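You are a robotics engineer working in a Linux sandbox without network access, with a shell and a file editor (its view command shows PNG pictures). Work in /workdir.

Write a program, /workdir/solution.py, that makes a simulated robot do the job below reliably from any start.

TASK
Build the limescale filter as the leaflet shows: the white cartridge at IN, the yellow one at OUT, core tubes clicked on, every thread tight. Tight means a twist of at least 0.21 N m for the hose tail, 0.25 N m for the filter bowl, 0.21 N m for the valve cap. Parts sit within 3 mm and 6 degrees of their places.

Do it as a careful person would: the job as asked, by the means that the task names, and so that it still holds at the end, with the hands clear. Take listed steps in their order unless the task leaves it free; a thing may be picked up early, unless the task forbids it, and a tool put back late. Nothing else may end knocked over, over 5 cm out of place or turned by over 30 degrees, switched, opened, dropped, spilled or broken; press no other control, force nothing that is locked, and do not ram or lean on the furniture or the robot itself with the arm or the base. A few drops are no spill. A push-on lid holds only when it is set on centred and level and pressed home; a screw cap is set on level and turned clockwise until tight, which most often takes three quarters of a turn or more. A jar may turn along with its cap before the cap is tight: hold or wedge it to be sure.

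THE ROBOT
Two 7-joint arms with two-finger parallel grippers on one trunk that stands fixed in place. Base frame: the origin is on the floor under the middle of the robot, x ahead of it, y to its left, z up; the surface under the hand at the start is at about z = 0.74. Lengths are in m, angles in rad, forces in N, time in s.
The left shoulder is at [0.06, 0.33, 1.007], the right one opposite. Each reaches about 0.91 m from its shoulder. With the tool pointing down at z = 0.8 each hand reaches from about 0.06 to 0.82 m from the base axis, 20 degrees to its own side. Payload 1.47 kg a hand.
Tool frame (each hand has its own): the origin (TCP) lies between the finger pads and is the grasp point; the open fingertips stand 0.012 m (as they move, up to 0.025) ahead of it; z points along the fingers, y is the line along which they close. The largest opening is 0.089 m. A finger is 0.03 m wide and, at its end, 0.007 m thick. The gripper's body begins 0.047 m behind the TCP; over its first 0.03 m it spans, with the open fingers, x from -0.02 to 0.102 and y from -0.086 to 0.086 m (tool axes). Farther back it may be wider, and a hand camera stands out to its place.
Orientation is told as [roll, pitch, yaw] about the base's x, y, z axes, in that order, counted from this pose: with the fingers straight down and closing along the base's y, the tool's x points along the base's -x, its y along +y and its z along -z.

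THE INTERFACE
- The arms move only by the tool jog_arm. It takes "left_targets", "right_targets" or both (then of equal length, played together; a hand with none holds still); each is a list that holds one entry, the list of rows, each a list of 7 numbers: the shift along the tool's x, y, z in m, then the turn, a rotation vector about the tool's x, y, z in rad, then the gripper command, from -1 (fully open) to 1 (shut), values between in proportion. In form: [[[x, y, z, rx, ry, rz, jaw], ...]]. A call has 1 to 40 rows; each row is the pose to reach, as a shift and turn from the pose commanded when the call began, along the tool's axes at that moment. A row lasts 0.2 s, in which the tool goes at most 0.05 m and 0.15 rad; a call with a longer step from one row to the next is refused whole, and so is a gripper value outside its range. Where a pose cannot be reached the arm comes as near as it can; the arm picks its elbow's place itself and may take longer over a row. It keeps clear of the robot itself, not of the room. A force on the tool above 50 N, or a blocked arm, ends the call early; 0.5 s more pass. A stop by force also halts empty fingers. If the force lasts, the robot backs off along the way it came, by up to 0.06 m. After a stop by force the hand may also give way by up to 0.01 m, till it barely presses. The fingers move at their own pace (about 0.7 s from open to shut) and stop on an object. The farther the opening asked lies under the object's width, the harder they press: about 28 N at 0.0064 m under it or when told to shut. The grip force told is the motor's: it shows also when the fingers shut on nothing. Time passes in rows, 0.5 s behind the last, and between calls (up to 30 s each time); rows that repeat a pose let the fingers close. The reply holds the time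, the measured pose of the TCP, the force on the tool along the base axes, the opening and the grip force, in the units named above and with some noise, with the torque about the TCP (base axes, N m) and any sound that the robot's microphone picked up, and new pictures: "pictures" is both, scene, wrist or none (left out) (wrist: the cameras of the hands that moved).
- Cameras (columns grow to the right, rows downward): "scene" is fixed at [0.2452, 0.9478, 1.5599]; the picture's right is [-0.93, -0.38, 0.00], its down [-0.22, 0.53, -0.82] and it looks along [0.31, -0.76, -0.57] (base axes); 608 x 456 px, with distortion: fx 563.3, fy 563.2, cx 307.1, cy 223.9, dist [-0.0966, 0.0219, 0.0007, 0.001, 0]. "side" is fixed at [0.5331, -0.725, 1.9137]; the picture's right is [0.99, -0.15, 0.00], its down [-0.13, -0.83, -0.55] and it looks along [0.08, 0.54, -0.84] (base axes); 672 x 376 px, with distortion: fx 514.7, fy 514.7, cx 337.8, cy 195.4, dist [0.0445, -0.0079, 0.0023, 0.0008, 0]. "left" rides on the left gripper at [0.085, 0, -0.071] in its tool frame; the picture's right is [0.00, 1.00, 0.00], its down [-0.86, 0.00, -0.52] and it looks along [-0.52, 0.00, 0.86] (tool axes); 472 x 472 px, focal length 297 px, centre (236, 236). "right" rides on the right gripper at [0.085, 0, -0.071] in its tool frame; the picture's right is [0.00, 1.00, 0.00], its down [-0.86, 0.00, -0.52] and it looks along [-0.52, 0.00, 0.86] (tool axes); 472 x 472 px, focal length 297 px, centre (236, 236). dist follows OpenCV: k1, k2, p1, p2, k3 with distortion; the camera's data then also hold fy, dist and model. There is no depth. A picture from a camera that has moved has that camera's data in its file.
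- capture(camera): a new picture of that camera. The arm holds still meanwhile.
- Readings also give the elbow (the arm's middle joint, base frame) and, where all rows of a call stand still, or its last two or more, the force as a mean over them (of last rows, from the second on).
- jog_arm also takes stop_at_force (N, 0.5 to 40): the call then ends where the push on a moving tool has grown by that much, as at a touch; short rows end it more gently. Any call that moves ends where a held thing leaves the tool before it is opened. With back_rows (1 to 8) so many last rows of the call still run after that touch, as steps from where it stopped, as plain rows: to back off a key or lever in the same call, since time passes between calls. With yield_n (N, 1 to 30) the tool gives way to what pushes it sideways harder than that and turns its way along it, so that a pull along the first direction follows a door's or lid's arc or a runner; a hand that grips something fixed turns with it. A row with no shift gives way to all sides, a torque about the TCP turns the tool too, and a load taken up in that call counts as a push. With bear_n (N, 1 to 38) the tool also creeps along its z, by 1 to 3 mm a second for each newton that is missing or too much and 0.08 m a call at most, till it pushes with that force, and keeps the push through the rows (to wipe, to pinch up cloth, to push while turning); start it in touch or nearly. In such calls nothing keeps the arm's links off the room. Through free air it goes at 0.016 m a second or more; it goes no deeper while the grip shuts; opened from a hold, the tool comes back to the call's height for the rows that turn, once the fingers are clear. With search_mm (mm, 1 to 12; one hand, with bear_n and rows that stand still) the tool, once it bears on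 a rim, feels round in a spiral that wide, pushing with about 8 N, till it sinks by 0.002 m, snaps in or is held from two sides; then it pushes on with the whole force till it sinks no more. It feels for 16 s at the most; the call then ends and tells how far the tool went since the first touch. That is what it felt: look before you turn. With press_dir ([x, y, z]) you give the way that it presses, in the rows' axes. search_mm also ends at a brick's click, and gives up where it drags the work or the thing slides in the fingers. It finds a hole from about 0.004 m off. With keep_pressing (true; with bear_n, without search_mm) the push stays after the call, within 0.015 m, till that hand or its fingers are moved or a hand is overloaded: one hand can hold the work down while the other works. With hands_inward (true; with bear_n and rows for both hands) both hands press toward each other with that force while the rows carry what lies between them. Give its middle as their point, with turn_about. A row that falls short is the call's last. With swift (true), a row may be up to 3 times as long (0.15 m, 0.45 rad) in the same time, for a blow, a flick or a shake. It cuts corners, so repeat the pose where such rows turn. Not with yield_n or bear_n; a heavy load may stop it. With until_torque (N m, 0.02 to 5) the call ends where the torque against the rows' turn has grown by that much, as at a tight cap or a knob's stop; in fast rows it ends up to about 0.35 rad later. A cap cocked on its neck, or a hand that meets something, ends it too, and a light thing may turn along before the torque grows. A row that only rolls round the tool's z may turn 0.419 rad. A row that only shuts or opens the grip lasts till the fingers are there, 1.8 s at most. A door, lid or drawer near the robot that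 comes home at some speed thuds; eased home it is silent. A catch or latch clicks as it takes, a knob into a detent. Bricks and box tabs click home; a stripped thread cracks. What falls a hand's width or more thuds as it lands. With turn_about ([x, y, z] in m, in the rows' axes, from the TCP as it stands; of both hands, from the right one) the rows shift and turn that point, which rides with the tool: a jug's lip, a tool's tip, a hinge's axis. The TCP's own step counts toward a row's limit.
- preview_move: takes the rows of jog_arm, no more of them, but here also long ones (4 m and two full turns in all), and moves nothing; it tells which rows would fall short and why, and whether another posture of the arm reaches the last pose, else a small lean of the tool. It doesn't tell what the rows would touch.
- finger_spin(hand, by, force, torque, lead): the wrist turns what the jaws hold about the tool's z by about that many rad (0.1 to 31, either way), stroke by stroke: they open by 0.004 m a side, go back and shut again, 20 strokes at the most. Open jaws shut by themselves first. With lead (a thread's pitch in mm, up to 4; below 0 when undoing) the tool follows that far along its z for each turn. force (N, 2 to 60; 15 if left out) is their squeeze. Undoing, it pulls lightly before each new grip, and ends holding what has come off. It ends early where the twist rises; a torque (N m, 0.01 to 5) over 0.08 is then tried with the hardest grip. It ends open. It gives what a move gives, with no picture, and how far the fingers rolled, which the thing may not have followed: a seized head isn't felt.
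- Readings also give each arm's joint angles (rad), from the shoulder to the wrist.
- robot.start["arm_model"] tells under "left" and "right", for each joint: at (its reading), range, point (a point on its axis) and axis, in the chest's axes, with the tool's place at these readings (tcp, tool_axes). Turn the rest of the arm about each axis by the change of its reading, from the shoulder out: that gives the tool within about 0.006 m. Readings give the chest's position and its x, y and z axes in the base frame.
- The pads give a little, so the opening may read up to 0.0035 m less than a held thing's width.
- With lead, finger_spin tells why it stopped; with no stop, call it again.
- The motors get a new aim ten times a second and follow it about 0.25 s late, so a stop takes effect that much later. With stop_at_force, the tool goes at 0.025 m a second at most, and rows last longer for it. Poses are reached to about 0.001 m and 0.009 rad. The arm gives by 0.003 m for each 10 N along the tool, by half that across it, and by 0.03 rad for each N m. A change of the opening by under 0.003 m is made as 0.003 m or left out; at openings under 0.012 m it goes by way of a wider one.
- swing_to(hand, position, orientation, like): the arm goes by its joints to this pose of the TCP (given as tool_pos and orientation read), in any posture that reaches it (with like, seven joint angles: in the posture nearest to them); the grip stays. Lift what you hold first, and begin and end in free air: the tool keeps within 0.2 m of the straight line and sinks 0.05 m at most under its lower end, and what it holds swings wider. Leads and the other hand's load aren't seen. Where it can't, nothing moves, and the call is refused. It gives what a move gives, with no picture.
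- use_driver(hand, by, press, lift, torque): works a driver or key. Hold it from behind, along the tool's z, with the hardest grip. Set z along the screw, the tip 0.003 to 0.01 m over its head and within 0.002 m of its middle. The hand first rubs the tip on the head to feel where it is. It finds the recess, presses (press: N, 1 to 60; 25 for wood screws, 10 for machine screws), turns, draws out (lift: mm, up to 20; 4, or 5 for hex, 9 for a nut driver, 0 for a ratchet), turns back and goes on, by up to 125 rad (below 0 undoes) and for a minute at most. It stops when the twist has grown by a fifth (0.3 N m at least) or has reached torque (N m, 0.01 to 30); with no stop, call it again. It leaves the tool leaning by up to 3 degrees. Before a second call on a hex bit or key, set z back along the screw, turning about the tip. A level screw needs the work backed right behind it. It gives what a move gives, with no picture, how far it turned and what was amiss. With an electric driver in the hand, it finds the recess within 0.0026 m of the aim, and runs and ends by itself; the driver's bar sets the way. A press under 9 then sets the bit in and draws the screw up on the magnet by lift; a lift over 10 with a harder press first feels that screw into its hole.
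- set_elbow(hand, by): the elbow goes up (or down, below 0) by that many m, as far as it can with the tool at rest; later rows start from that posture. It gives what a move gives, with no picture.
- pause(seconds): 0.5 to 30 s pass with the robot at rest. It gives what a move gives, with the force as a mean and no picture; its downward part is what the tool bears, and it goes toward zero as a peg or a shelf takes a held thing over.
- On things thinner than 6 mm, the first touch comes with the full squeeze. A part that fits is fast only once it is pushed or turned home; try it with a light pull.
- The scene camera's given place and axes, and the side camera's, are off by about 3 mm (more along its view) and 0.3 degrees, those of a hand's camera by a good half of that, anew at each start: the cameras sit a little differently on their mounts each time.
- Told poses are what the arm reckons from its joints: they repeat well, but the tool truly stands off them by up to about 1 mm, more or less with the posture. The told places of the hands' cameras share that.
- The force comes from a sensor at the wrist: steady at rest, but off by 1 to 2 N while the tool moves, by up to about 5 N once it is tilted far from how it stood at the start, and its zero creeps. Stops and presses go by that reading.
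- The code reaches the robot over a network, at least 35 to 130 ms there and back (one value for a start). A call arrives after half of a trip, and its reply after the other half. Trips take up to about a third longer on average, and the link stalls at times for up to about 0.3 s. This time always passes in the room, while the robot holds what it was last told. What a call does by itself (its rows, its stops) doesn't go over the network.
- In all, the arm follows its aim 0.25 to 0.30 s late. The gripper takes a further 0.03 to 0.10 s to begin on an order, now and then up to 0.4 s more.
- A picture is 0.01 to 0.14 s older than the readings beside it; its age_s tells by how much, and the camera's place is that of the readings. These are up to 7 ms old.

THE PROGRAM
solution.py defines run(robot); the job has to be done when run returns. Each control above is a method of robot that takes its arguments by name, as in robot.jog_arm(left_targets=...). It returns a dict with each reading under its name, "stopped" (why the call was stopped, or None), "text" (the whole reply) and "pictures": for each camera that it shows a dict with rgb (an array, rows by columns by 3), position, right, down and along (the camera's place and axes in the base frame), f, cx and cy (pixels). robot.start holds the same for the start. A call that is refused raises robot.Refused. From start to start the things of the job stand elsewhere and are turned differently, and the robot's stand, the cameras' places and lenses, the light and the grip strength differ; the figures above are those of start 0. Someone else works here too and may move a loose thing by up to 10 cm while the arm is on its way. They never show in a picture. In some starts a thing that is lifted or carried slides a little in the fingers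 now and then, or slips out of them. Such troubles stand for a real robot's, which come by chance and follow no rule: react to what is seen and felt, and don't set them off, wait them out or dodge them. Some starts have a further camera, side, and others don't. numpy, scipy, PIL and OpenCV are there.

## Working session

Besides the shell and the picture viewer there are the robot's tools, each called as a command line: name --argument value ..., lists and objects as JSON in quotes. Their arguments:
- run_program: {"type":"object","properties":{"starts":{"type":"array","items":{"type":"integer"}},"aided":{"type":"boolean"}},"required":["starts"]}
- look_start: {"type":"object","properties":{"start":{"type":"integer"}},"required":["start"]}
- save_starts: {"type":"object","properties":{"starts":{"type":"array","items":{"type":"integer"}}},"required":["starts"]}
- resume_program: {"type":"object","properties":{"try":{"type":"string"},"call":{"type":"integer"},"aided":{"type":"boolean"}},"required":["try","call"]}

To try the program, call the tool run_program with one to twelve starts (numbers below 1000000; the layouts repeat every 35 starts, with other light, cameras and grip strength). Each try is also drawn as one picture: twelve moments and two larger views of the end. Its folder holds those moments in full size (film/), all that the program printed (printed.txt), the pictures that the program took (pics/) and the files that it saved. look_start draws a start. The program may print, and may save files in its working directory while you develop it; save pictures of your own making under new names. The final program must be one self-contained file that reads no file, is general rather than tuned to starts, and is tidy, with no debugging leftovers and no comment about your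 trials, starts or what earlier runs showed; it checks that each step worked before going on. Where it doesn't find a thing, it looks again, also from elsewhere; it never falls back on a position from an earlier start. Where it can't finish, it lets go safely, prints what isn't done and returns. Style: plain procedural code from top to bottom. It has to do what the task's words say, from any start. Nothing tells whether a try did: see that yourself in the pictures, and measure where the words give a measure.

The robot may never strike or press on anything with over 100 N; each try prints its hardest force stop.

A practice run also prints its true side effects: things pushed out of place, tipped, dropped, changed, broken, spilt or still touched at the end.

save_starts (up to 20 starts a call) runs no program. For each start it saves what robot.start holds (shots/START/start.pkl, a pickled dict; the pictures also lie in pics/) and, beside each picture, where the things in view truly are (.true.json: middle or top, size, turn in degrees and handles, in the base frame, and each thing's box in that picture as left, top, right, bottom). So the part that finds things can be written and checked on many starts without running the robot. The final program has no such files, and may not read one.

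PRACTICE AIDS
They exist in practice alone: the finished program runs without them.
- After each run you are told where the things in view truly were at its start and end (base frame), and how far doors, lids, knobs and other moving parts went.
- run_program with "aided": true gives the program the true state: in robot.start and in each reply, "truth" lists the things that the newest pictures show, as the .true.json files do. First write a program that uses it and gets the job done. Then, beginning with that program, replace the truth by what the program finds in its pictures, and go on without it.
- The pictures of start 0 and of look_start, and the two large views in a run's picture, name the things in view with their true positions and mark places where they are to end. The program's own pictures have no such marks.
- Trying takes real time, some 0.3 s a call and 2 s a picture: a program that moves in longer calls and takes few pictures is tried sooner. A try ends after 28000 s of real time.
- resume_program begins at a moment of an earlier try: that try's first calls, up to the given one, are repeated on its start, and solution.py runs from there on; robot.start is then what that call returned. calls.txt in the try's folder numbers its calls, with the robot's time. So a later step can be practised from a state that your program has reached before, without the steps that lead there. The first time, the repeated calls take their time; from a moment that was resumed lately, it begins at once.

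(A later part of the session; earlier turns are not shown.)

```bash
cd /workdir && ls && wc -l src/*.py && cat dev/options.json && ls runs | tail -15
```

```text
dev
pics
runs
shots
solution.py
src
start0
truth_all.py
   202 src/a_head.py
   601 src/b_see.py
   332 src/c_move.py
   202 src/d_plan.py
   238 src/e_look.py
   546 src/f_job.py
  2121 total
{"troubles": 20, "real": 14000, "by": {"317": {"drops": 4, "regrip": 2, "near": 0.3, "only": [], "kinds": ["valve"]}, "318": {"drops": 4, "regrip": 2, "near": 0.3, "only": [], "kinds": ["valve", "tube"]}, "320": {"drops": 4, "regrip": 2, "near": 0.3, "only": [], "kinds": ["tube", "strainer"]}, "322": {"drops": 4, "regrip": 2, "near": 0.3, "only": [], "kinds": ["valve", "strainer"]}, "325": {"drops": 4, "regrip": 2, "near": 0.3, "only": [], "kinds": ["tube", "cap"]}, "326": {"drops": 4, "regrip": 2, "near": 0.3, "only": [], "kinds": ["valve", "white cartridge", "tube"]}}}032_start305
032_start306
032_start309
033_start289
033_start299
033_start317
033_start318
033_start320
033_start322
033_start325
033_start326
033_start336
033_start338
033_start339
033_start347
```

```bash
cd /workdir && cat src/a_head.py src/b_see.py
```

```text
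"""Builds the limescale filter as its leaflet shows.

The hand cameras find the head and the parts by colour and outline. Parts that lie, lean or are out of
reach are first stood up on the bare table. Then each is set on the head in the leaflet's order, and
each step is checked by sight and by feel. Units are m, rad, N and N m, in the robot's base frame.
"""
from collections import namedtuple
from contextlib import suppress
from functools import cache
from itertools import product
from types import SimpleNamespace

import cv2
import numpy as np
from scipy import ndimage
from scipy.spatial.transform import Rotation

# ---------------------------------------------------------------- the work

TABLE, MAT, BLOCK = 0.740, 0.747, 0.781  # heights of the table, the mat and the head's top
STICKS = 0.008  # the gaskets lie ready on sticks of this height

# Each part as stacked cylinders: radius, bottom, top, colour. The first one is the easiest to see.
SHAPE = {
    'valve': [(0.0059, 0, 0.024, 'red')],
    'strainer': [(0.008, 0.018, 0.023, 'warm'), (0.0077, 0, 0.018, 'grey')],
    'cap': [(0.014, 0, 0.025, 'white')],
    'tail': [(0.0156, 0, 0.0244, 'warm'), (0.0059, 0.0244, 0.049, 'warm')],
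    'gasket': [(0.028, 0, 0.004, 'red')],
    'tube': [(0.007, 0, 0.075, 'white')],
    'white cartridge': [(0.0173, 0, 0.064, 'white')],
    'yellow cartridge': [(0.0173, 0, 0.064, 'warm')],
    'ring': [(0.020, 0, 0.012, 'green')],
    'bowl': [(0.026, 0.014, 0.079, 'glass'), (0.0275, 0, 0.014, 'blue')],
}
# The radius of the opening at the foot and at the top.
BORES = {'cap': (0.0105, 0), 'tail': (0.0128, 0.004), 'gasket': (0.02245, 0.02245), 'tube': (0.0035, 0),
         'white cartridge': (0.0073, 0.0073), 'yellow cartridge': (0.0073, 0.0073), 'ring': (0.00745, 0.00745)}
EITHER_WAY_UP = ('valve', 'gasket', 'white cartridge', 'yellow cartridge', 'ring')
LENGTH = {kind: max(solid[2] for solid in shape) for kind, shape in SHAPE.items()}
RADIUS = {kind: max(solid[0] for solid in shape) for kind, shape in SHAPE.items()}

# The head's sockets, with x from IN to OUT: x, y, outer radius, inner radius, height of the rim.
SOCKET = {
    'IN port': (-0.1176, 0, 0.0124, 0.00824, 0.792),
    'OUT port': (0.1176, 0, 0.0124, 0.00824, 0.792),
    'valve port': (0, -0.0298, 0.01025, 0.00635, 0.792),
    'IN neck': (-0.0519, 0, 0.0218, 0.018, 0.7965),
    'OUT neck': (0.0519, 0, 0.0218, 0.018, 0.7965),
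}
BLOCK_SIDES = (-0.137, 0.137, -0.0455, 0.0375)
PLATE_SIDES = (-0.145, 0.145, -0.058, 0.050)

# How each part is fitted.
#   grip: the radius at which the pads hold it, and from where to where along it
#   tips: how high the fingertips are above its foot in the straight grip
#   gates: the heights at which its foot has to be lined up on the way down
#   stop, seat: the height of its foot where it first comes to rest, and in the end
#   rights_itself: the lean from which it safely drops onto its foot
Fitting = namedtuple('Fitting', 'grip tips gates stop seat rights_itself')
FITTING = {
    'valve': Fitting((0.0059, 0.001, 0.023), 0.014, [0.792], BLOCK, BLOCK, 0.21),
    'strainer': Fitting((0.008, 0.001, 0.023), 0.014, [0.792], BLOCK, BLOCK, 0.28),
    'cap': Fitting((0.014, 0.001, 0.024), 0.007, [0.805], 0.7875, 0.782, 0.35),
    'tail': Fitting((0.0156, 0.001, 0.024), 0.007, [0.804], 0.7875, 0.782, 0.42),
    'gasket': Fitting(None, 0.0012, [0.800], 0.7965, BLOCK, 0),
    'tube': Fitting((0.007, 0.002, 0.073), 0.045, [0.7935], 0.7825, BLOCK, 0),
    'white cartridge': Fitting((0.0173, 0.002, 0.062), 0.036, [0.856], BLOCK, BLOCK, 0.07),
    'yellow cartridge': Fitting((0.0173, 0.002, 0.062), 0.036, [0.856], BLOCK, BLOCK, 0.07),
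    'ring': Fitting((0.020, 0.001, 0.011), 0.002, [0.856], 0.845, 0.845, 0.35),
    'bowl': Fitting((0.026, 0.018, 0.076), 0.045, [0.857, 0.7965], 0.794, 0.785, 0.14),
}

# Threads: the pitch in mm, and the twist that the task calls tight.
THREAD = {'cap': (1.8, 0.21), 'tail': (1.8, 0.21), 'bowl': (3.0, 0.25)}

# The leaflet's steps.
STEPS = [
    ('valve', 'valve port'), ('strainer', 'IN port'), ('strainer', 'OUT port'),
    ('cap', 'valve port'), ('tail', 'IN port'), ('tail', 'OUT port'),
    ('gasket', 'IN neck'), ('gasket', 'OUT neck'), ('tube', 'IN neck'), ('tube', 'OUT neck'),
    ('white cartridge', 'IN neck'), ('yellow cartridge', 'OUT neck'),
    ('ring', 'IN neck'), ('ring', 'OUT neck'), ('bowl', 'IN neck'), ('bowl', 'OUT neck'),
]

# ---------------------------------------------------------------- the robot

SIDE = {'left': 1, 'right': -1}
WIDEST = 0.089
CAMERA = np.array([0.085, 0, -0.071])  # in the tool frame
LOOKING_OUT, LOOKING_BACK = 0.3, 2.6  # how far the last joint is wound when the camera looks that way
UP = np.array([0.0, 0.0, 1.0])
FINGERS_DOWN = np.diag([-1.0, 1.0, -1.0])

# The top view in which things are searched for and the way is planned: corner, cell size, cells.
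CORNER, CELL, GRID = np.array([0.2, -0.62]), 0.002, (380, 680)

# What the program knows: the robot's last reply, its cameras, and where things are.
now = SimpleNamespace()


class Trouble(Exception):
    """A step did not go as it should."""


class ArmTrouble(Trouble):
    """An arm did not go where it was sent."""


# ---------------------------------------------------------------- geometry


def unit(vector):
    return vector / (np.linalg.norm(vector, axis=-1, keepdims=True) + 1e-12)


def turn(rotation_vector):
    return cv2.Rodrigues(np.asarray(rotation_vector, float))[0]


def ramp(value, low, high):
    return np.clip((value - low) / (high - low), 0, 1)


def direction(yaw, tilt):
    return np.array([np.cos(yaw) * np.sin(tilt), np.sin(yaw) * np.sin(tilt), np.cos(tilt)])


def tilt_of(axis):
    return float(np.arccos(np.clip(axis[2], -1, 1)))


def across(axis):
    """Two unit vectors square to the axis and to each other; the first is level."""
    x, y, z = axis
    level = np.hypot(x, y)
    c, s = (x / level, y / level) if level > 1e-6 else (1.0, 0.0)
    return np.array([[-s, c, 0.0], [-z * c, -z * s, level]])


def spokes(count):
    angles = np.arange(count) * 2 * np.pi / count
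    return np.column_stack([np.cos(angles), np.sin(angles)])


SPOKES = spokes(16)


def new_part(kind, middle, axis=UP):
    """A part by its middle and the direction from its foot to its top."""
    return SimpleNamespace(kind=kind, middle=np.array(middle, float), axis=unit(np.array(axis, float)))


def foot_of(part):
    return part.middle - part.axis * LENGTH[part.kind] / 2


def rims(part):
    """The points of both rims of each of the part's cylinders."""
    around, foot = SPOKES @ across(part.axis), foot_of(part)
    return np.array([np.vstack([foot + low * part.axis + radius * around, foot + high * part.axis + radius * around])
                     for radius, low, high, _ in SHAPE[part.kind]])


def on_head(points, head):
    """Takes points from the head's own frame to the base frame. A head is x, y and yaw."""
    return np.asarray(points, float) @ turn(head[2] * UP).T + [head[0], head[1], 0]


def spot_of(socket, head):
    """The point on the floor under a socket."""
    return on_head([*SOCKET[socket][:2], 0], head)


def box(xs, ys, zs):
    return np.array(list(product(xs, ys, zs)), float)


def head_solids(head):
    """The head as convex solids, each a set of points."""
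    solids = [box(PLATE_SIDES[:2], PLATE_SIDES[2:], [MAT, MAT + 0.002]),
              box(BLOCK_SIDES[:2], BLOCK_SIDES[2:], [MAT, BLOCK])]
    for x, y, radius, _, top in SOCKET.values():
        solids.append(np.array([[x + radius * c, y + radius * s, z] for c, s in SPOKES for z in (BLOCK, top)]))
    return [on_head(solid, head) for solid in solids]


def tip_length(gap):
    """How far the fingertips stand ahead of the TCP: they swing forward as they close."""
    return np.sqrt(0.055 ** 2 - (gap / 2 - 0.009) ** 2) - 0.030


def finger_solids(gap):
    """Both fingers and their links in the tool frame, as convex solids."""
    tip, pad = tip_length(gap), gap / 2
    finger = np.vstack([box([-0.0145, 0.0145], [pad, pad + 0.007], [tip, tip - 0.040]),
                        box([-0.009, 0.009], [pad + 0.014], [tip - 0.010, tip - 0.040])])
    link = np.vstack([box([-0.014, 0.014], [pad, pad + 0.021], [tip - 0.038]),
                      box([-0.014, 0.014], [0.012, max(pad + 0.042, 0.062)], [-0.060])])
    return [solid * [1, side, 1] for solid in (finger, link) for side in (1, -1)]


# ---------------------------------------------------------------- pictures


def aim(view, error):
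    """Sets the camera's place and axes from the told ones and the error of its mount."""
    eye, axes = view.told
    view.eye, view.axes = eye + axes @ error[:3], axes @ turn(error[3:])


def project(view, points):
    local = (points - view.eye) @ view.axes
    return view.centre + view.focal * local[..., :2] / np.maximum(local[..., 2:], 0.005)


def fill(image, pixels, value):
    """Paints the convex hull of these pixel positions."""
    corners = np.round(np.clip(pixels, -3000, 3000) * 8).astype(np.int32)
    cv2.fillConvexPoly(image, cv2.convexHull(corners), value, cv2.LINE_8, 3)


def covered(view, solids, margin):
    """The pixels that these solids cover, and those within the margin."""
    image = np.zeros(view.image.shape[:2], np.uint8)
    for solid in solids:
        if ((solid - view.eye) @ view.axes[:, 2]).max() > 0.01:
            fill(image, project(view, solid), 1)
    return cv2.dilate(image, np.ones((2 * margin + 1,) * 2, np.uint8)) > 0


def colours(rgb, hand, clear, height):
    """For each colour of the job, how much each pixel has it, from 0 to 1, in a picture taken from this height."""
    image = cv2.GaussianBlur(rgb.astype(np.float32) / 255, (0, 0), 0.8)
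    red, green, blue = cv2.split(image)
    table = (green > 1.03 * red) & (green > 1.1 * blue) & (green < 1.5 * blue) & (green > 0.25)
    if table.sum() > 15000:
        seen = np.median(image[table][::20], axis=0)
        now.balance[hand] = (np.array([0.78, 1.0, 0.81]) * seen[1] / seen).astype(np.float32)
    image = image * (1 + (now.balance[hand] - 1) * ramp(green, 1.0, 0.6)[..., None]) + 0.02  # highlights stay white
    hue, saturation, value = cv2.split(cv2.cvtColor(image, cv2.COLOR_RGB2HSV))
    hue = (hue + 40) % 360 - 40

    def hued(low, high, soft):
        return ramp(hue, low - soft, low + soft) * ramp(hue, high + soft, high - soft)

    leafy = hued(85, 165, 10) * ramp(saturation, 0.08, 0.15)
    plain = ramp(saturation, 0.36, 0.24) * (1 - leafy)
    # Brightness counts against that of the mat nearby; the table is about twice as bright.
    least = image.min(axis=2)
    level, ground = (least / (1 + 0.8 * leafy))[4::8, 4::8], (clear & (saturation < 0.35))[4::8, 4::8]
    level = np.where(ground, level, np.percentile(level[ground], 40) if ground.any() else 0.3)
    level = cv2.blur(ndimage.percentile_filter(level, 35, 15).astype(np.float32), (5, 5))
    gain = least / cv2.resize(np.clip(level, 0.17, 0.42), least.shape[::-1])
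    lit = value * (cv2.blur(leafy, (121, 121)) + 0.1) / (cv2.blur(leafy * value, (121, 121)) + 0.05)
    warm = hued(16, 66, 5) * ramp(saturation, 0.22, 0.42) * ramp(value, 0.08, 0.14)
    nearby = (int(7.5 / max(height - MAT - 0.03, 0.1)),) * 2
    glint = ramp(value, 0.89, 0.95) * (1 - leafy) * ramp(cv2.blur(warm, nearby), 0.04, 0.12)
    tint = {
        'red': hued(-22, 14, 4) * ramp(saturation, 0.3, 0.5) * ramp(value, 0.08, 0.14),
        'warm': np.maximum(warm, 0.8 * glint),
        'green': leafy * np.maximum(ramp(saturation, 0.27, 0.36) * ramp(lit, 0.7, 0.9), ramp(lit, 1.15, 1.3)),
        'blue': hued(200, 245, 6) * ramp(saturation, 0.38, 0.52),
        'glass': np.maximum(hued(170, 240, 10) * ramp(saturation, 0.07, 0.14), 0.6 * plain * ramp(gain, 1.5, 2)),
        'white': plain * ramp(gain, 1.15, 1.7),
        'grey': plain * np.maximum(ramp(gain, 1.1, 1.4), ramp(cv2.blur(leafy, (31, 31)), 0.2, 0.4)),
        'mat': plain * ramp(gain, 1.6, 1.3),
        'table': leafy,
        'any': np.ones_like(gain),
    }
    return {name: np.asarray(share, np.float32) for name, share in tint.items()}


def make_view(hand, picture, position, rotation, gap):
    """A hand camera's picture with its geometry, its colours and the pixels that the fingers leave clear."""
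    left, _, right = np.linalg.svd(np.column_stack([picture['right'], picture['down'], picture['along']]))
    view = SimpleNamespace(hand=hand, told=(np.array(picture['position']), left @ right), focal=picture['f'],
                           centre=np.array([picture['cx'], picture['cy']]) - 0.5, tool=(position, rotation),
                           image=cv2.GaussianBlur(picture['rgb'].astype(np.float32), (0, 0), 0.6))
    aim(view, now.mount_error[hand])
    view.clear = ~covered(view, [position + solid @ rotation.T for solid in finger_solids(gap)], 3)
    view.clear[-22:] = False
    view.tint = colours(picture['rgb'], hand, view.clear, view.eye[2])
    view.free = view.clear.astype(np.float32)
    return view


def hide(views, solids):
    """Leaves out of the views what these solids cover."""
    for view in views:
        view.free = (view.clear & ~covered(view, solids, 2)).astype(np.float32)


def from_above(views, colour, height):
    """The share of the views that show the colour at each cell of the grid at this height."""
    total, count = np.zeros(GRID, np.float32), np.zeros(GRID, np.float32)
    for view in views:
        lens = np.array([[view.focal, 0, view.centre[0]], [0, view.focal, view.centre[1]], [0, 0, 1]])
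        plane = np.column_stack([[0, CELL, 0], [CELL, 0, 0], np.append(CORNER, height) - view.eye])
        for target, image in (total, view.tint[colour] * view.free), (count, view.free):
            target += cv2.warpPerspective(image, lens @ view.axes.T @ plane, GRID[::-1],
                                          flags=cv2.INTER_LINEAR | cv2.WARP_INVERSE_MAP)
    return total / np.maximum(count, 0.5)


def cells_of(points):
    """Row and column of the grid under each point."""
    cells = np.round((np.asarray(points)[..., :2] - CORNER) / CELL).astype(int)
    return np.clip(cells[..., 0], 0, GRID[0] - 1), np.clip(cells[..., 1], 0, GRID[1] - 1)


def fill_grid(grid, points, value):
    fill(grid, ((points[:, :2] - CORNER) / CELL)[:, ::-1], value)


def disc(radius):
    size = int(round(radius / CELL))
    return cv2.getStructuringElement(cv2.MORPH_ELLIPSE, (2 * size + 1,) * 2)


def climb(score, start, steps, halvings):
    """Pattern search for the values with the best score."""
    best, steps = np.array(start, float), np.array(steps, float)
    top = score(best)
    for _ in range(halvings):
        for _ in range(6):
            before = top
            for index, sign in product(np.flatnonzero(steps), (1, -1)):
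                trial = best.copy()
                trial[index] += sign * steps[index]
                value = score(trial)
                if value > top:
                    best, top = trial, value
            if top < before + 0.003:
                break
< truncated lines 336-539 >
...rt of an image that lies within so many mm around the middle."""
    scale = view.focal / max((middle - view.eye) @ view.axes[:, 2], 0.01) / 1000
    corner = project(view, middle) - scale * half
    return cv2.warpAffine(image, np.array([[scale, 0, corner[0]], [0, scale, corner[1]]]), (2 * half + 1,) * 2,
                          flags=cv2.INTER_LINEAR | cv2.WARP_INVERSE_MAP)


def patch_size(kind):
    return int(1150 * np.hypot(RADIUS[kind], LENGTH[kind] / 2)) + 6


def stencils(part, view):
    """In a patch around the part: the pixels of each of its cylinders, and a band around them all."""
    shape, half, foot = SHAPE[part.kind], patch_size(part.kind), foot_of(part)
    label, height = np.zeros((2 * half + 1,) * 2, np.uint8), (view.eye - foot) @ part.axis
    pixels = to_patch(view, part.middle, rims(part)) + half
    for index in sorted(range(len(shape)), key=lambda i: -abs(shape[i][1] + shape[i][2] - 2 * height)):
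        fill(label, pixels[index], index + 1)
    bore = BORES.get(part.kind, (0, 0))[int(height > 0)]
    if bore and not 0 < height < LENGTH[part.kind]:
        hole = foot + part.axis * LENGTH[part.kind] * (height > 0) + bore * SPOKES @ across(part.axis)
        fill(label, to_patch(view, part.middle, hole) + half, 0 if part.kind == 'gasket' else 9)
    band = (cv2.dilate(label, np.ones((9, 9), np.uint8)) > 0) & (label == 0)
    return [(label == index + 1).astype(np.float32) for index in range(len(shape))], band.astype(np.float32)


def likeness(part, views):
    """How well the part's colours fill its outline and stop there (1 at best), and in how many views."""
    half, total, count = patch_size(part.kind), 0.0, 0.0
    for view in views:
        insides, band = stencils(part, view)
        free, value, weights = patch(view, part.middle, half, view.free), 0.0, 1e-6
        for inside, (_, _, _, colour) in zip(insides, SHAPE[part.kind]):
            tint = patch(view, part.middle, half, view.tint[colour]) * free
            area = np.vdot(inside, free)
            weight = area ** 0.5 * (0.5 if colour == 'grey' else 1)
            value += weight * (np.vdot(inside, tint) / (area + 1) - np.vdot(band, tint) / (np.vdot(band, free) + 1))
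            weights += weight
        share = (np.vdot(sum(insides), free) / (sum(insides).sum() + 1)) ** 2
        total, count = total + share * value / weights, count + share
    return float(total / (count + 0.05)), float(count)


def views_of(part, views, count):
    """The nearest views that show the part."""
    nearest = sorted(views, key=lambda view: np.linalg.norm(view.eye - part.middle))
    return [view for view in nearest if is_free(view, project(view, rims(part)[0])).mean() > 0.6][:count]


def scan(poses, views, span):
    """Each pose shifted by up to span mm on the level to where it explains the most; the best come first."""
    kind, middle = poses[0].kind, poses[0].middle
    shifts = box(*[np.arange(-span, span + 1, 1 + span // 15) / 1000] * 2, [0])
    half, play = patch_size(kind), int(1.3 * span) + 16
    colours_of_kind = [solid[3] for solid in SHAPE[kind]]
    scores = np.zeros((len(poses), len(shifts)))
    for view in views:
        evidence = {colour: patch(view, middle, half + play, (view.tint[colour] - 0.4) * view.free)
                    for colour in colours_of_kind}
        for score, part in zip(scores, poses):
            insides, band = stencils(part, view)
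            band *= 600 * RADIUS[kind] * LENGTH[kind] * 1000 / (band.sum() + 1) / len(insides)
            match = sum(cv2.matchTemplate(evidence[colour], inside - band, cv2.TM_CCORR)
                        * (0.4 if colour == 'grey' else 1) for inside, colour in zip(insides, colours_of_kind))
            spots = (to_patch(view, middle, part.middle + shifts) + play).astype(np.float32)
            score += cv2.remap(match, spots[None], None, cv2.INTER_LINEAR, borderMode=cv2.BORDER_REPLICATE)[0]
    order = np.argsort(-scores.max(axis=1))
    return [new_part(kind, poses[i].middle + shifts[scores[i].argmax()], poses[i].axis) for i in order]


def resting(kind, place, axis, raised=0):
    """A part that rests at this place in this attitude, so far above the floor."""
    part = new_part(kind, [place[0], place[1], 0], axis)
    points = rims(part).reshape(-1, 3)
    part.middle[2] = (now.floor[cells_of(points)] - points[:, 2]).max() + raised
    return part


def attitudes(kind):
    """The directions in which a part's axis may come to rest."""
    if kind in ('gasket', 'ring'):
        return [UP]
    ends = 1 if kind in EITHER_WAY_UP else 2
    tilts = [np.pi / 2] + [1.92] * (kind == 'tail')
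    return [UP, -UP][:ends] + [direction(yaw, tilt) for yaw in np.arange(8 * ends) * np.pi / 8 for tilt in tilts]


def colour_match(kind, views, height):
    """For each cell, how well the views agree on the kind's first colour at this height, over about its width."""
    radius, _, _, colour = SHAPE[kind][0]
    outer = disc(radius + 0.008).astype(np.float32)
    distance = CELL * np.hypot(*(np.indices(outer.shape) - len(outer) // 2))
    inner = ((distance <= radius) & (distance >= (kind == 'gasket') * 0.022)).astype(np.float32)
    kernel = inner / inner.sum() - 1.2 * (outer - inner) / (outer - inner).sum()
    return cv2.filter2D(from_above(views, colour, height) ** 1.5, -1, kernel) * now.area


def peaks(match, count):
    cells = np.argwhere((match == cv2.dilate(match, disc(0.022))) & (match > 0.04))
    return sorted(map(tuple, cells), key=lambda cell: -match[cell])[:count]


def resting_seeds(kind, views, count):
    """Places where such a part may stand or lie on the floor."""
    radius, low, high, _ = SHAPE[kind][0]
    base = (TABLE + MAT) / 2
    heights = [0.014] if kind == 'gasket' else [0.8 * low + 0.2 * high, high]
    standing = np.mean([colour_match(kind, views, base + height) for height in heights], axis=0)
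    match = np.maximum(standing, colour_match(kind, views, base + min(radius, high)))
    return [CORNER + CELL * np.array(cell) for cell in peaks(match, count)]


def fallen_seeds(kind, views, count):
    """Points at any height where such a part may have come to rest."""
    heights = np.arange(MAT, 0.83, 0.008)
    matches = np.array([colour_match(kind, views, height) for height in heights])
    return [np.append(CORNER + CELL * np.array(cell), heights[matches[:, cell[0], cell[1]].argmax()])
            for cell in peaks(matches.max(axis=0), count)]


def open_at_top(part, views):
    """Whether the pictures show the dark opening of a cap or tube at the end that is taken for its top."""
    bore, around, evidence = BORES[part.kind][0], SPOKES @ across(part.axis), 0.0
    shade = 0.3 if part.kind == 'cap' else 0.2  # a closed end may be this much darker than its rim
    for view, end in product(views, (-1, 1)):
        centre = part.middle + end * part.axis * LENGTH[part.kind] / 2
        facing = end * unit(view.eye - centre) @ part.axis
        pixels = project(view, centre + np.array([0.6 * bore * around, (bore + RADIUS[part.kind]) / 2 * around]))
        if facing > max(0.3, 0.002 / bore) and is_free(view, pixels[1]).all():
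            inside, wall = cv2.remap(view.image, pixels.astype(np.float32), None, cv2.INTER_LINEAR).mean(axis=2)
            evidence += end * facing * (np.clip(1 - np.median(inside / (wall + 1)), 0, 2.5 * shade) - shade)
            now.ends = getattr(now, 'ends', []) + [(end, round(facing, 2), round(1 - np.median(inside / (wall + 1)), 2))]  #D
    return evidence > 0.03


def sharpen(part, views, free=False):
    """The part fitted to the edges, and its merit by colour and edges together; a free part is not on the floor."""
    uneven = free or np.ptp(now.floor[cells_of(part.middle + 1.3 * (rims(part) - part.middle))]) > 0.001
    tilt = 0.1 if free or 0.7 < tilt_of(part.axis) < 2.5 or (uneven and part.kind == 'ring') else 0.002
    pitch = 0.003 if not uneven and len(SHAPE[part.kind]) == 1 and abs(part.axis[2]) < 0.02 else tilt
    part, share = fit_part(part, views, [0.002, 0.002, 0.001 if uneven else 0.0002], [pitch, pitch, tilt])
    if part.kind in ('cap', 'tube') and open_at_top(part, views):
        part, share = fit_part(new_part(part.kind, part.middle, -part.axis), views, [0.001, 0.001, 0.0001], [0.002] * 3)
    return part, likeness(part, views)[0] + 0.5 * share - 0.1 * (part.axis[2] < -0.7)


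def resting_pose(kind, place, views, span):
    """The likeliest pose of such a part on the floor within span mm of the place, and its merit."""
    views, guesses = views_of(resting(kind, place, UP), views, 5), [((resting(kind, place, UP), 0.0), 0)]
    for raised in (0, STICKS) if kind == 'gasket' else (0,):
        poses = scan([resting(kind, place, axis, raised) for axis in attitudes(kind)], views, span)[:4]
        if max(likeness(part, views)[0] for part in poses) > 0.15:
            poses = scan([resting(kind, part.middle, part.axis, raised) for part in poses], views, 6)[:3]
            guesses += [(sharpen(part, views), bonus) for part, bonus in zip(poses, (0.08, 0.03, 0))]
    return max(guesses, key=lambda guess: guess[0][1] + guess[1])[0]


def fallen_pose(kind, point, views):
    """The likeliest pose of such a part near the point in any attitude, and its merit, a little less for that."""
    _, low, high, _ = SHAPE[kind][0]
    views, guesses = views_of(new_part(kind, point), views, 4), [(new_part(kind, point), 0.0)]
    axes = [direction(2 * np.pi * step / count, ring * np.pi / 6)
            for ring, count in enumerate([1, 6, 12, 16, 12, 6, 1][:4 if kind in EITHER_WAY_UP else 7])
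            for step in range(count)]

    def moved(part, changes):
        return new_part(kind, part.middle + changes[:3], part.axis + changes[3:] @ across(part.axis))

    poses = [new_part(kind, point + (LENGTH[kind] - low - high) / 2 * axis, axis) for axis in axes]
    for part in scan(poses, views, 28)[:4]:
        if likeness(part, views)[0] > 0.1:
            changes, _ = climb(lambda changes: likeness(moved(part, changes), views)[0], np.zeros(5),
                               [0.005] * 3 + [0.2] * 2, 3)
            seen, merit = sharpen(moved(part, changes), views, free=True)
            guesses.append((seen, merit - 0.1 - 30 * max(TABLE - 0.002 - rims(seen)[..., 2].min(), 0)))
    return max(guesses, key=lambda guess: guess[1])


def overlap(one, other):
    """Whether two parts would take up the same room."""
    steps = np.linspace(-1, 1, 7)[:, None]
    spines = [part.middle + steps * max(LENGTH[part.kind] / 2 - RADIUS[part.kind], 0) * part.axis
              for part in (one, other)]
    distance = np.linalg.norm(spines[0][:, None] - spines[1], axis=2).min()
    return distance < max(RADIUS[one.kind], RADIUS[other.kind]) + 0.003


def solids_of(parts):
    return [solid for part in parts for solid in rims(part)]


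def look_alikes(kind):
    """The pieces of the head that have colours like this kind's: its ports and the plate's rim, or all of it."""
    solids, (x0, x1, y0, y1) = head_solids(now.head), PLATE_SIDES
    strips = [box([x0, x1], [y0, BLOCK_SIDES[2]], [MAT]), box([x0, x1], [BLOCK_SIDES[3], y1], [MAT]),
              box([x0, BLOCK_SIDES[0]], [y0, y1], [MAT]), box([BLOCK_SIDES[1], x1], [y0, y1], [MAT])]
    return {'warm': solids[2:5], 'white': [on_head(strip, now.head) for strip in strips],
            'glass': solids}.get(SHAPE[kind][0][3], [])


def doubt(part):
    """What speaks against a part here: that the place looked like it from the first, or else that it has toppled."""
    if now.first_views:
        return max(likeness(part, views_of(part, now.first_views, 4))[0] - 0.1, 0)
    return 0.25 * (LENGTH[part.kind] > 0.06 and part.kind != 'bowl' and tilt_of(part.axis) > 0.7)


def gap_under(part, heights):
    """How far the part would float over what could bear it."""
    ends = rims(part).reshape(-1, 2, len(SPOKES), 3)
    points = np.concatenate([ends, ends.mean(axis=1, keepdims=True)], axis=1)
    return (points[..., 2] - heights[cells_of(points)]).min()


def candidates(kind, views, known, count, fallen):
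    """Poses and merits of so many things that may be parts of this kind, on the floor or fallen anywhere."""
    hide(views, head_solids(now.head) + solids_of(known))
    guesses = [resting_pose(kind, place, views, 28) for place in resting_seeds(kind, views, count)]
    if fallen:
        hide(views, look_alikes(kind) + solids_of(known))
        guesses += [fallen_pose(kind, point, views) for point in fallen_seeds(kind, views, count)]
    heights = cv2.dilate(height_map() - now.clutter.astype(np.float32), disc(0.008))
    return [(part, merit - doubt(part) - ramp(gap_under(part, heights), 0.01, 0.03))
            for part, merit in guesses if merit > 0.5]


def search_parts(kinds, views, known, least, fallen):
    """Finds parts of the listed kinds, other than the known ones; the clear ones then make way for the rest."""
    missing, found = list(kinds), []
    for enough, count in (0.95, 2), (0.75, 4), (0.55, 8):
        guesses = [guess for kind in sorted(set(missing)) if enough >= least for guess in
                   candidates(kind, views, known + found, count * missing.count(kind), fallen and count > 2)]
        for part, merit in sorted(guesses, key=lambda guess: -guess[1]):
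            if merit > enough and part.kind in missing and not any(overlap(part, other) for other in known + found):
                missing.remove(part.kind)
                found.append(part)
                part.sure = merit > 0.8 and len(views_of(part, views, 2)) == 2
                part.merit = merit  #D
        now.candidates = getattr(now, 'candidates', []) + guesses  #D
    return found


def map_ground(views, solids):
    """Maps the bare table, the floor's height, where parts may be, and how high other things may rise."""
    hide(views, solids)
    table, mat = from_above(views, 'table', TABLE), from_above(views, 'mat', MAT)
    now.bare = cv2.morphologyEx((table > 0.4).astype(np.uint8), cv2.MORPH_OPEN, disc(0.006))
    top, board = np.zeros(GRID, np.uint8), np.zeros(GRID, np.uint8)
    fill(top, cv2.findNonZero(now.bare)[:, 0], 1)
    labels, _ = ndimage.label(cv2.morphologyEx(top * (mat > 0.5), cv2.MORPH_OPEN, disc(0.004)))
    dark = labels == np.bincount(labels[labels > 0]).argmax()
    fill(board, cv2.boxPoints(cv2.minAreaRect(cv2.findNonZero(dark.astype(np.uint8)))), 1)
    board = cv2.dilate(board, disc(0.004))
    now.floor = np.where(board, MAT, TABLE)
    now.bare[board > 0] = 0
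    ground = board | now.bare
    now.inland = CELL * ndimage.distance_transform_edt(top)
    seen = from_above(views, 'any', TABLE) > 0.5
    unseen = ~seen & (now.inland > 0.03).any(axis=0)
    now.area = cv2.erode(top | unseen, disc(0.012)) * cv2.morphologyEx(ground | unseen, cv2.MORPH_CLOSE, disc(0.07))
    other = top * (1 - ground) * seen
    other = cv2.dilate(cv2.morphologyEx(other, cv2.MORPH_OPEN, disc(0.024)), disc(0.016)) * other
    now.clutter = 2.5 * CELL * ndimage.distance_transform_edt(1 - ground) * other
```

```bash
cd /workdir && sed -n 130,345p src/b_see.py
```

```text
                if value > top:
                    best, top = trial, value
            if top < before + 0.003:
                break
        steps = steps / 2
    return best, top


# ---------------------------------------------------------------- fitting outlines to edges


def nearest_edges(view, pixels, normals, reach):
    """Along each normal, the offset in pixels of the likeliest edge, and how clear it is."""
    offsets = np.arange(-reach - 1, reach + 1.01, 0.5)
    spots = (pixels[:, None] + offsets[:, None] * normals[:, None]).astype(np.float32)
    profile = cv2.remap(view.image, spots[..., 0], spots[..., 1], cv2.INTER_CUBIC, borderMode=cv2.BORDER_REPLICATE)
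    slope, offsets = np.linalg.norm(profile[:, 2:] - profile[:, :-2], axis=2), offsets[2:-2]
    before, here, after = slope[:, :-2], slope[:, 1:-1], slope[:, 2:]
    merit = ((here >= before) & (here >= after)) * np.minimum(here, 60) * np.exp(-0.85 * (offsets / reach) ** 2)
    best = np.arange(len(pixels)), merit.argmax(axis=1)
    shift = 0.5 * (before - after)[best] / np.minimum((before - 2 * here + after)[best], -1e-6)
    return offsets[best[1]] + 0.5 * np.clip(shift, -1, 1), ramp(here[best], 3, 23) * (merit[best] > 0)


def is_free(view, pixels):
    rows, columns = view.free.shape
    column, row = np.round(np.clip(pixels, 0, [columns - 1, rows - 1])).astype(int).T
    return (view.free[row, column] > 0) & (pixels > 3).all(axis=1) & (pixels < [columns - 4, rows - 4]).all(axis=1)


def fit_edges(views, outline, spread, reaches):
    """The changes, each about as likely as its spread, that lay an outline on the pictures' edges.

    outline(changes, view) gives pixels, pixels a little further along the outline, and their weights.
    Also returns the share of the outline in view that has an edge on it.
    """
    changes, spread = np.zeros(len(spread)), np.array(spread, float)
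    for reach in reaches:
        gaps, slopes, weights, expected = [], [], [], 1e-6
        for view in views:
            pixels, further, weight = outline(changes, view)
            weight = weight * is_free(view, pixels)
            used = weight > 0
            if not used.any():
                continue
            normals = unit(further - pixels)[used, ::-1] * [1, -1]
            gap, clearness = nearest_edges(view, pixels[used], normals, reach)
            moves = [(outline(changes + step, view)[0] - pixels)[used] for step in np.diag(spread * 1e-3)]
            slopes.append((np.array(moves) * normals).sum(axis=2).T / 1e-3)
            gaps.append(gap)
            weights.append(weight[used] * clearness)
            expected += weight.sum()
        if not gaps:
            return changes, 0.0
        gaps, slopes, weights = np.concatenate(gaps), np.vstack(slopes), np.concatenate(weights)
        step = np.zeros(len(spread))
        for _ in range(6):
            trust = weights / (1 + ((slopes @ step - gaps) / (0.25 * reach + 0.1)) ** 2)
            step = np.linalg.solve((slopes.T * trust) @ slopes + np.eye(len(spread)),
                                   (slopes.T * trust) @ gaps - changes / spread)
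        changes = changes + step * spread
    return changes, float(weights[np.abs(slopes @ step - gaps) < 0.8].sum() / expected)


@cache
def circle(centre, radius, count=32):
    """Points of a level circle and its direction at each."""
    around = np.column_stack([spokes(count), np.zeros(count)])
    return np.array(centre) + radius * around, around[:, [1, 0, 2]] * [-1, 1, 0]


def line(start, end, count):
    start, end = np.array(start), np.array(end)
    return start + np.linspace(0.08, 0.92, count)[:, None] * (end - start), np.tile(unit(end - start), (count, 1))


def part_outline(part, view):
    """The part's rims and sides in the picture, with no weight where the part itself hides them."""
    foot, shape = foot_of(part), SHAPE[part.kind]
    height = (view.eye - foot) @ part.axis
    toward = view.eye - foot - height * part.axis
    distance = np.linalg.norm(toward) + 1e-9
    frame = np.array([toward / distance, np.cross(part.axis, toward / distance), part.axis])
    pieces = []
    for radius, low, high, colour in shape:
        chamfer, rounding = min(0.0005, (high - low) / 8), 0.0015 * (colour == 'glass')
        x = min(radius / distance, 1) * radius
        y = np.sqrt(radius ** 2 - x ** 2)
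        pieces += [circle((0, 0, low + chamfer), radius), circle((0, 0, high - chamfer), radius - rounding)]
        pieces += [line([x, side * y, low], [x, side * y, high], int((high - low) / 0.002) + 1) for side in (1, -1)]
    pieces += [circle((0, 0, z), bore) for z, bore in zip((0, LENGTH[part.kind]), BORES.get(part.kind, ())) if bore]
    points, along = (np.vstack(column) for column in zip(*pieces))
    rays, seen = np.array([distance, 0, height]) - points, np.ones(len(points))
    for radius, low, high, _ in shape:
        a, b = (rays[:, :2] ** 2).sum(axis=1) + 1e-12, (points[:, :2] * rays[:, :2]).sum(axis=1)
        square = b * b - a * ((points[:, :2] ** 2).sum(axis=1) - (radius - 2e-4) ** 2)
        root = np.sqrt(np.maximum(square, 0))
        ends = (np.array([[low + 6e-4], [high - 6e-4]]) - points[:, 2]) / (rays[:, 2] + 1e-12)
        enter = np.maximum(np.maximum((-b - root) / a, ends.min(axis=0)), 0)
        seen[(square > 0) & (enter < np.minimum((root - b) / a, ends.max(axis=0)))] = 0
    points = foot + points @ frame
    return project(view, points), project(view, points + 1e-4 * along @ frame), seen


def fit_part(part, views, shift_spread, tilt_spread, reaches=(4, 3, 2, 1.5), frame=np.eye(3)):
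    """The part, shifted and turned along the frame's axes onto the pictures' edges, and the share that fits."""
    def moved(changes):
        return new_part(part.kind, part.middle + frame @ changes[:3], turn(frame @ changes[3:]) @ part.axis)

    changes, share = fit_edges(views, lambda changes, view: part_outline(moved(changes), view),
                               [*shift_spread, *tilt_spread], reaches)
    return moved(changes), share


# ---------------------------------------------------------------- finding the head


def head_edges():
    """The head's rims and top edges in its own frame: points and directions."""
    pieces = []
    for name, (x, y, outer, inner, top) in SOCKET.items():
        pieces += [circle((x, y, top), outer), circle((x, y, top), inner)]
        if 'neck' in name:
            pieces.append(circle((x, y, 0.791), 0.00316, 12))
    x0, x1, y0, y1 = BLOCK_SIDES
    corners = [[x0, y0], [x1, y0], [x1, y1], [x0, y1], [x0, y0]]
    for start, end, count in zip(corners, corners[1:], (30, 10, 30, 10)):
        pieces.append(line([*start, BLOCK - 0.0024], [*end, BLOCK - 0.0024], count))
    return [np.vstack(column) for column in zip(*pieces)]


HEAD_POINTS, HEAD_ALONG = head_edges()


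def head_outline(head, view, socket=None):
    """The head's edges in the picture; with a socket, those near it count the most."""
    distance = np.linalg.norm(HEAD_POINTS[:, :2] - SOCKET[socket][:2], axis=1) if socket else np.zeros(len(HEAD_POINTS))
    return (project(view, on_head(HEAD_POINTS, head)), project(view, on_head(HEAD_POINTS + 1e-4 * HEAD_ALONG, head)),
            1 / (1 + (distance / 0.04) ** 2))


def fit_head(head, views, spread, reaches, socket=None):
    """The head laid on the pictures' edges, and the share of its outline that fits."""
    changes, share = fit_edges(views, lambda changes, view: head_outline(head + changes, view, socket),
                               [spread, spread, 6 * spread], reaches)
    return head + changes, share


def finger_outline(view):
    """The ends and the far edges of the wide open fingers' pads in the picture."""
    (point, axes), tip, far = view.tool, tip_length(WIDEST) - 0.0003, -0.0148
    pieces = [line([far, pad, tip], end, 10) for pad in (WIDEST / 2, -WIDEST / 2)
              for end in ([0.012, pad, tip], [far, pad, tip - 0.025])]
    points, along = (np.vstack(column) @ axes.T for column in zip(*pieces))
    return project(view, point + points), project(view, point + points + 1e-4 * along), np.full(len(points), 0.3)


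def fit_mount(head, views):
    """Learns from the head and the open fingers how one hand's camera sits on its mount; returns the head."""
    def outline(changes, view):
        aim(view, changes[4:])
        if view.free.all():
            return finger_outline(view)
        view.eye = view.eye + changes[3] * UP  # the hand's told height is a little off, too
        return head_outline(head + changes[:3], view)

    unmasked = [SimpleNamespace(**{**vars(view), 'free': np.ones_like(view.free)}) for view in views]
    changes, _ = fit_edges(views + unmasked, outline, [0.003, 0.003, 0.02, 0.001] + [0.002] * 3 + [0.003] * 3,
                           (8, 6, 5, 4, 3, 3, 2, 2, 1.5))
    now.sag = changes[3]  #D
    for view in views:
        now.mount_error[view.hand] = changes[4:]
        aim(view, changes[4:])
    return fit_head(head + changes[:3], views, 0.001, (2,))


def search_head(views):
    """The blue block with brass ports; the valve port, off its middle line, tells IN from OUT."""
    hide(views, [])
    blue, brass = from_above(views, 'blue', BLOCK), from_above(views, 'warm', 0.790)
    brass = cv2.blur(brass, (9, 9))
    x0, x1, y0, y1 = BLOCK_SIDES
    inside = box(np.linspace(x0 + 0.004, x1 - 0.004, 24), np.linspace(y0 + 0.004, y1 - 0.004, 8), [0])
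    outside = np.vstack([box(np.linspace(x0, x1, 24), [y0 - 0.02, y1 + 0.02], [0]),
                         box([x0 - 0.015, x1 + 0.015], np.linspace(y0, y1, 8), [0])])
    ports = [[x, y, 0] for name, (x, y, *_) in SOCKET.items() if 'port' in name]

    def score(head):
        return (blue[cells_of(on_head(inside, head))].mean() - blue[cells_of(on_head(outside, head))].mean()
                + brass[cells_of(on_head(ports, head))].mean())

    mass = cv2.GaussianBlur(blue, (0, 0), 0.05 / CELL)
    middle = CORNER + CELL * np.array(np.unravel_index(mass.argmax(), GRID))
    found = [climb(score, [*middle, yaw], [0.016, 0.016, 0.16], 5) for yaw in np.arange(12) * np.pi / 6]
    head, value = max(found, key=lambda result: result[1])
    return head if value > 0.6 else None


# ---------------------------------------------------------------- finding the parts


def to_patch(view, middle, points):
    """Where points show in a patch of the picture around the middle, in mm at the middle's distance."""
    return (project(view, points) - project(view, middle)) * ((middle - view.eye) @ view.axes[:, 2]) / view.focal * 1000


def patch(view, middle, half, image):
    """The part of an image that lies within so many mm around the middle."""
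    scale = view.focal / max((middle - view.eye) @ view.axes[:, 2], 0.01) / 1000
    corner = project(view, middle) - scale * half
    return cv2.warpAffine(image, np.array([[scale, 0, corner[0]], [0, scale, corner[1]]]), (2 * half + 1,) * 2,
                          flags=cv2.INTER_LINEAR | cv2.WARP_INVERSE_MAP)


def patch_size(kind):
    return int(1150 * np.hypot(RADIUS[kind], LENGTH[kind] / 2)) + 6
```

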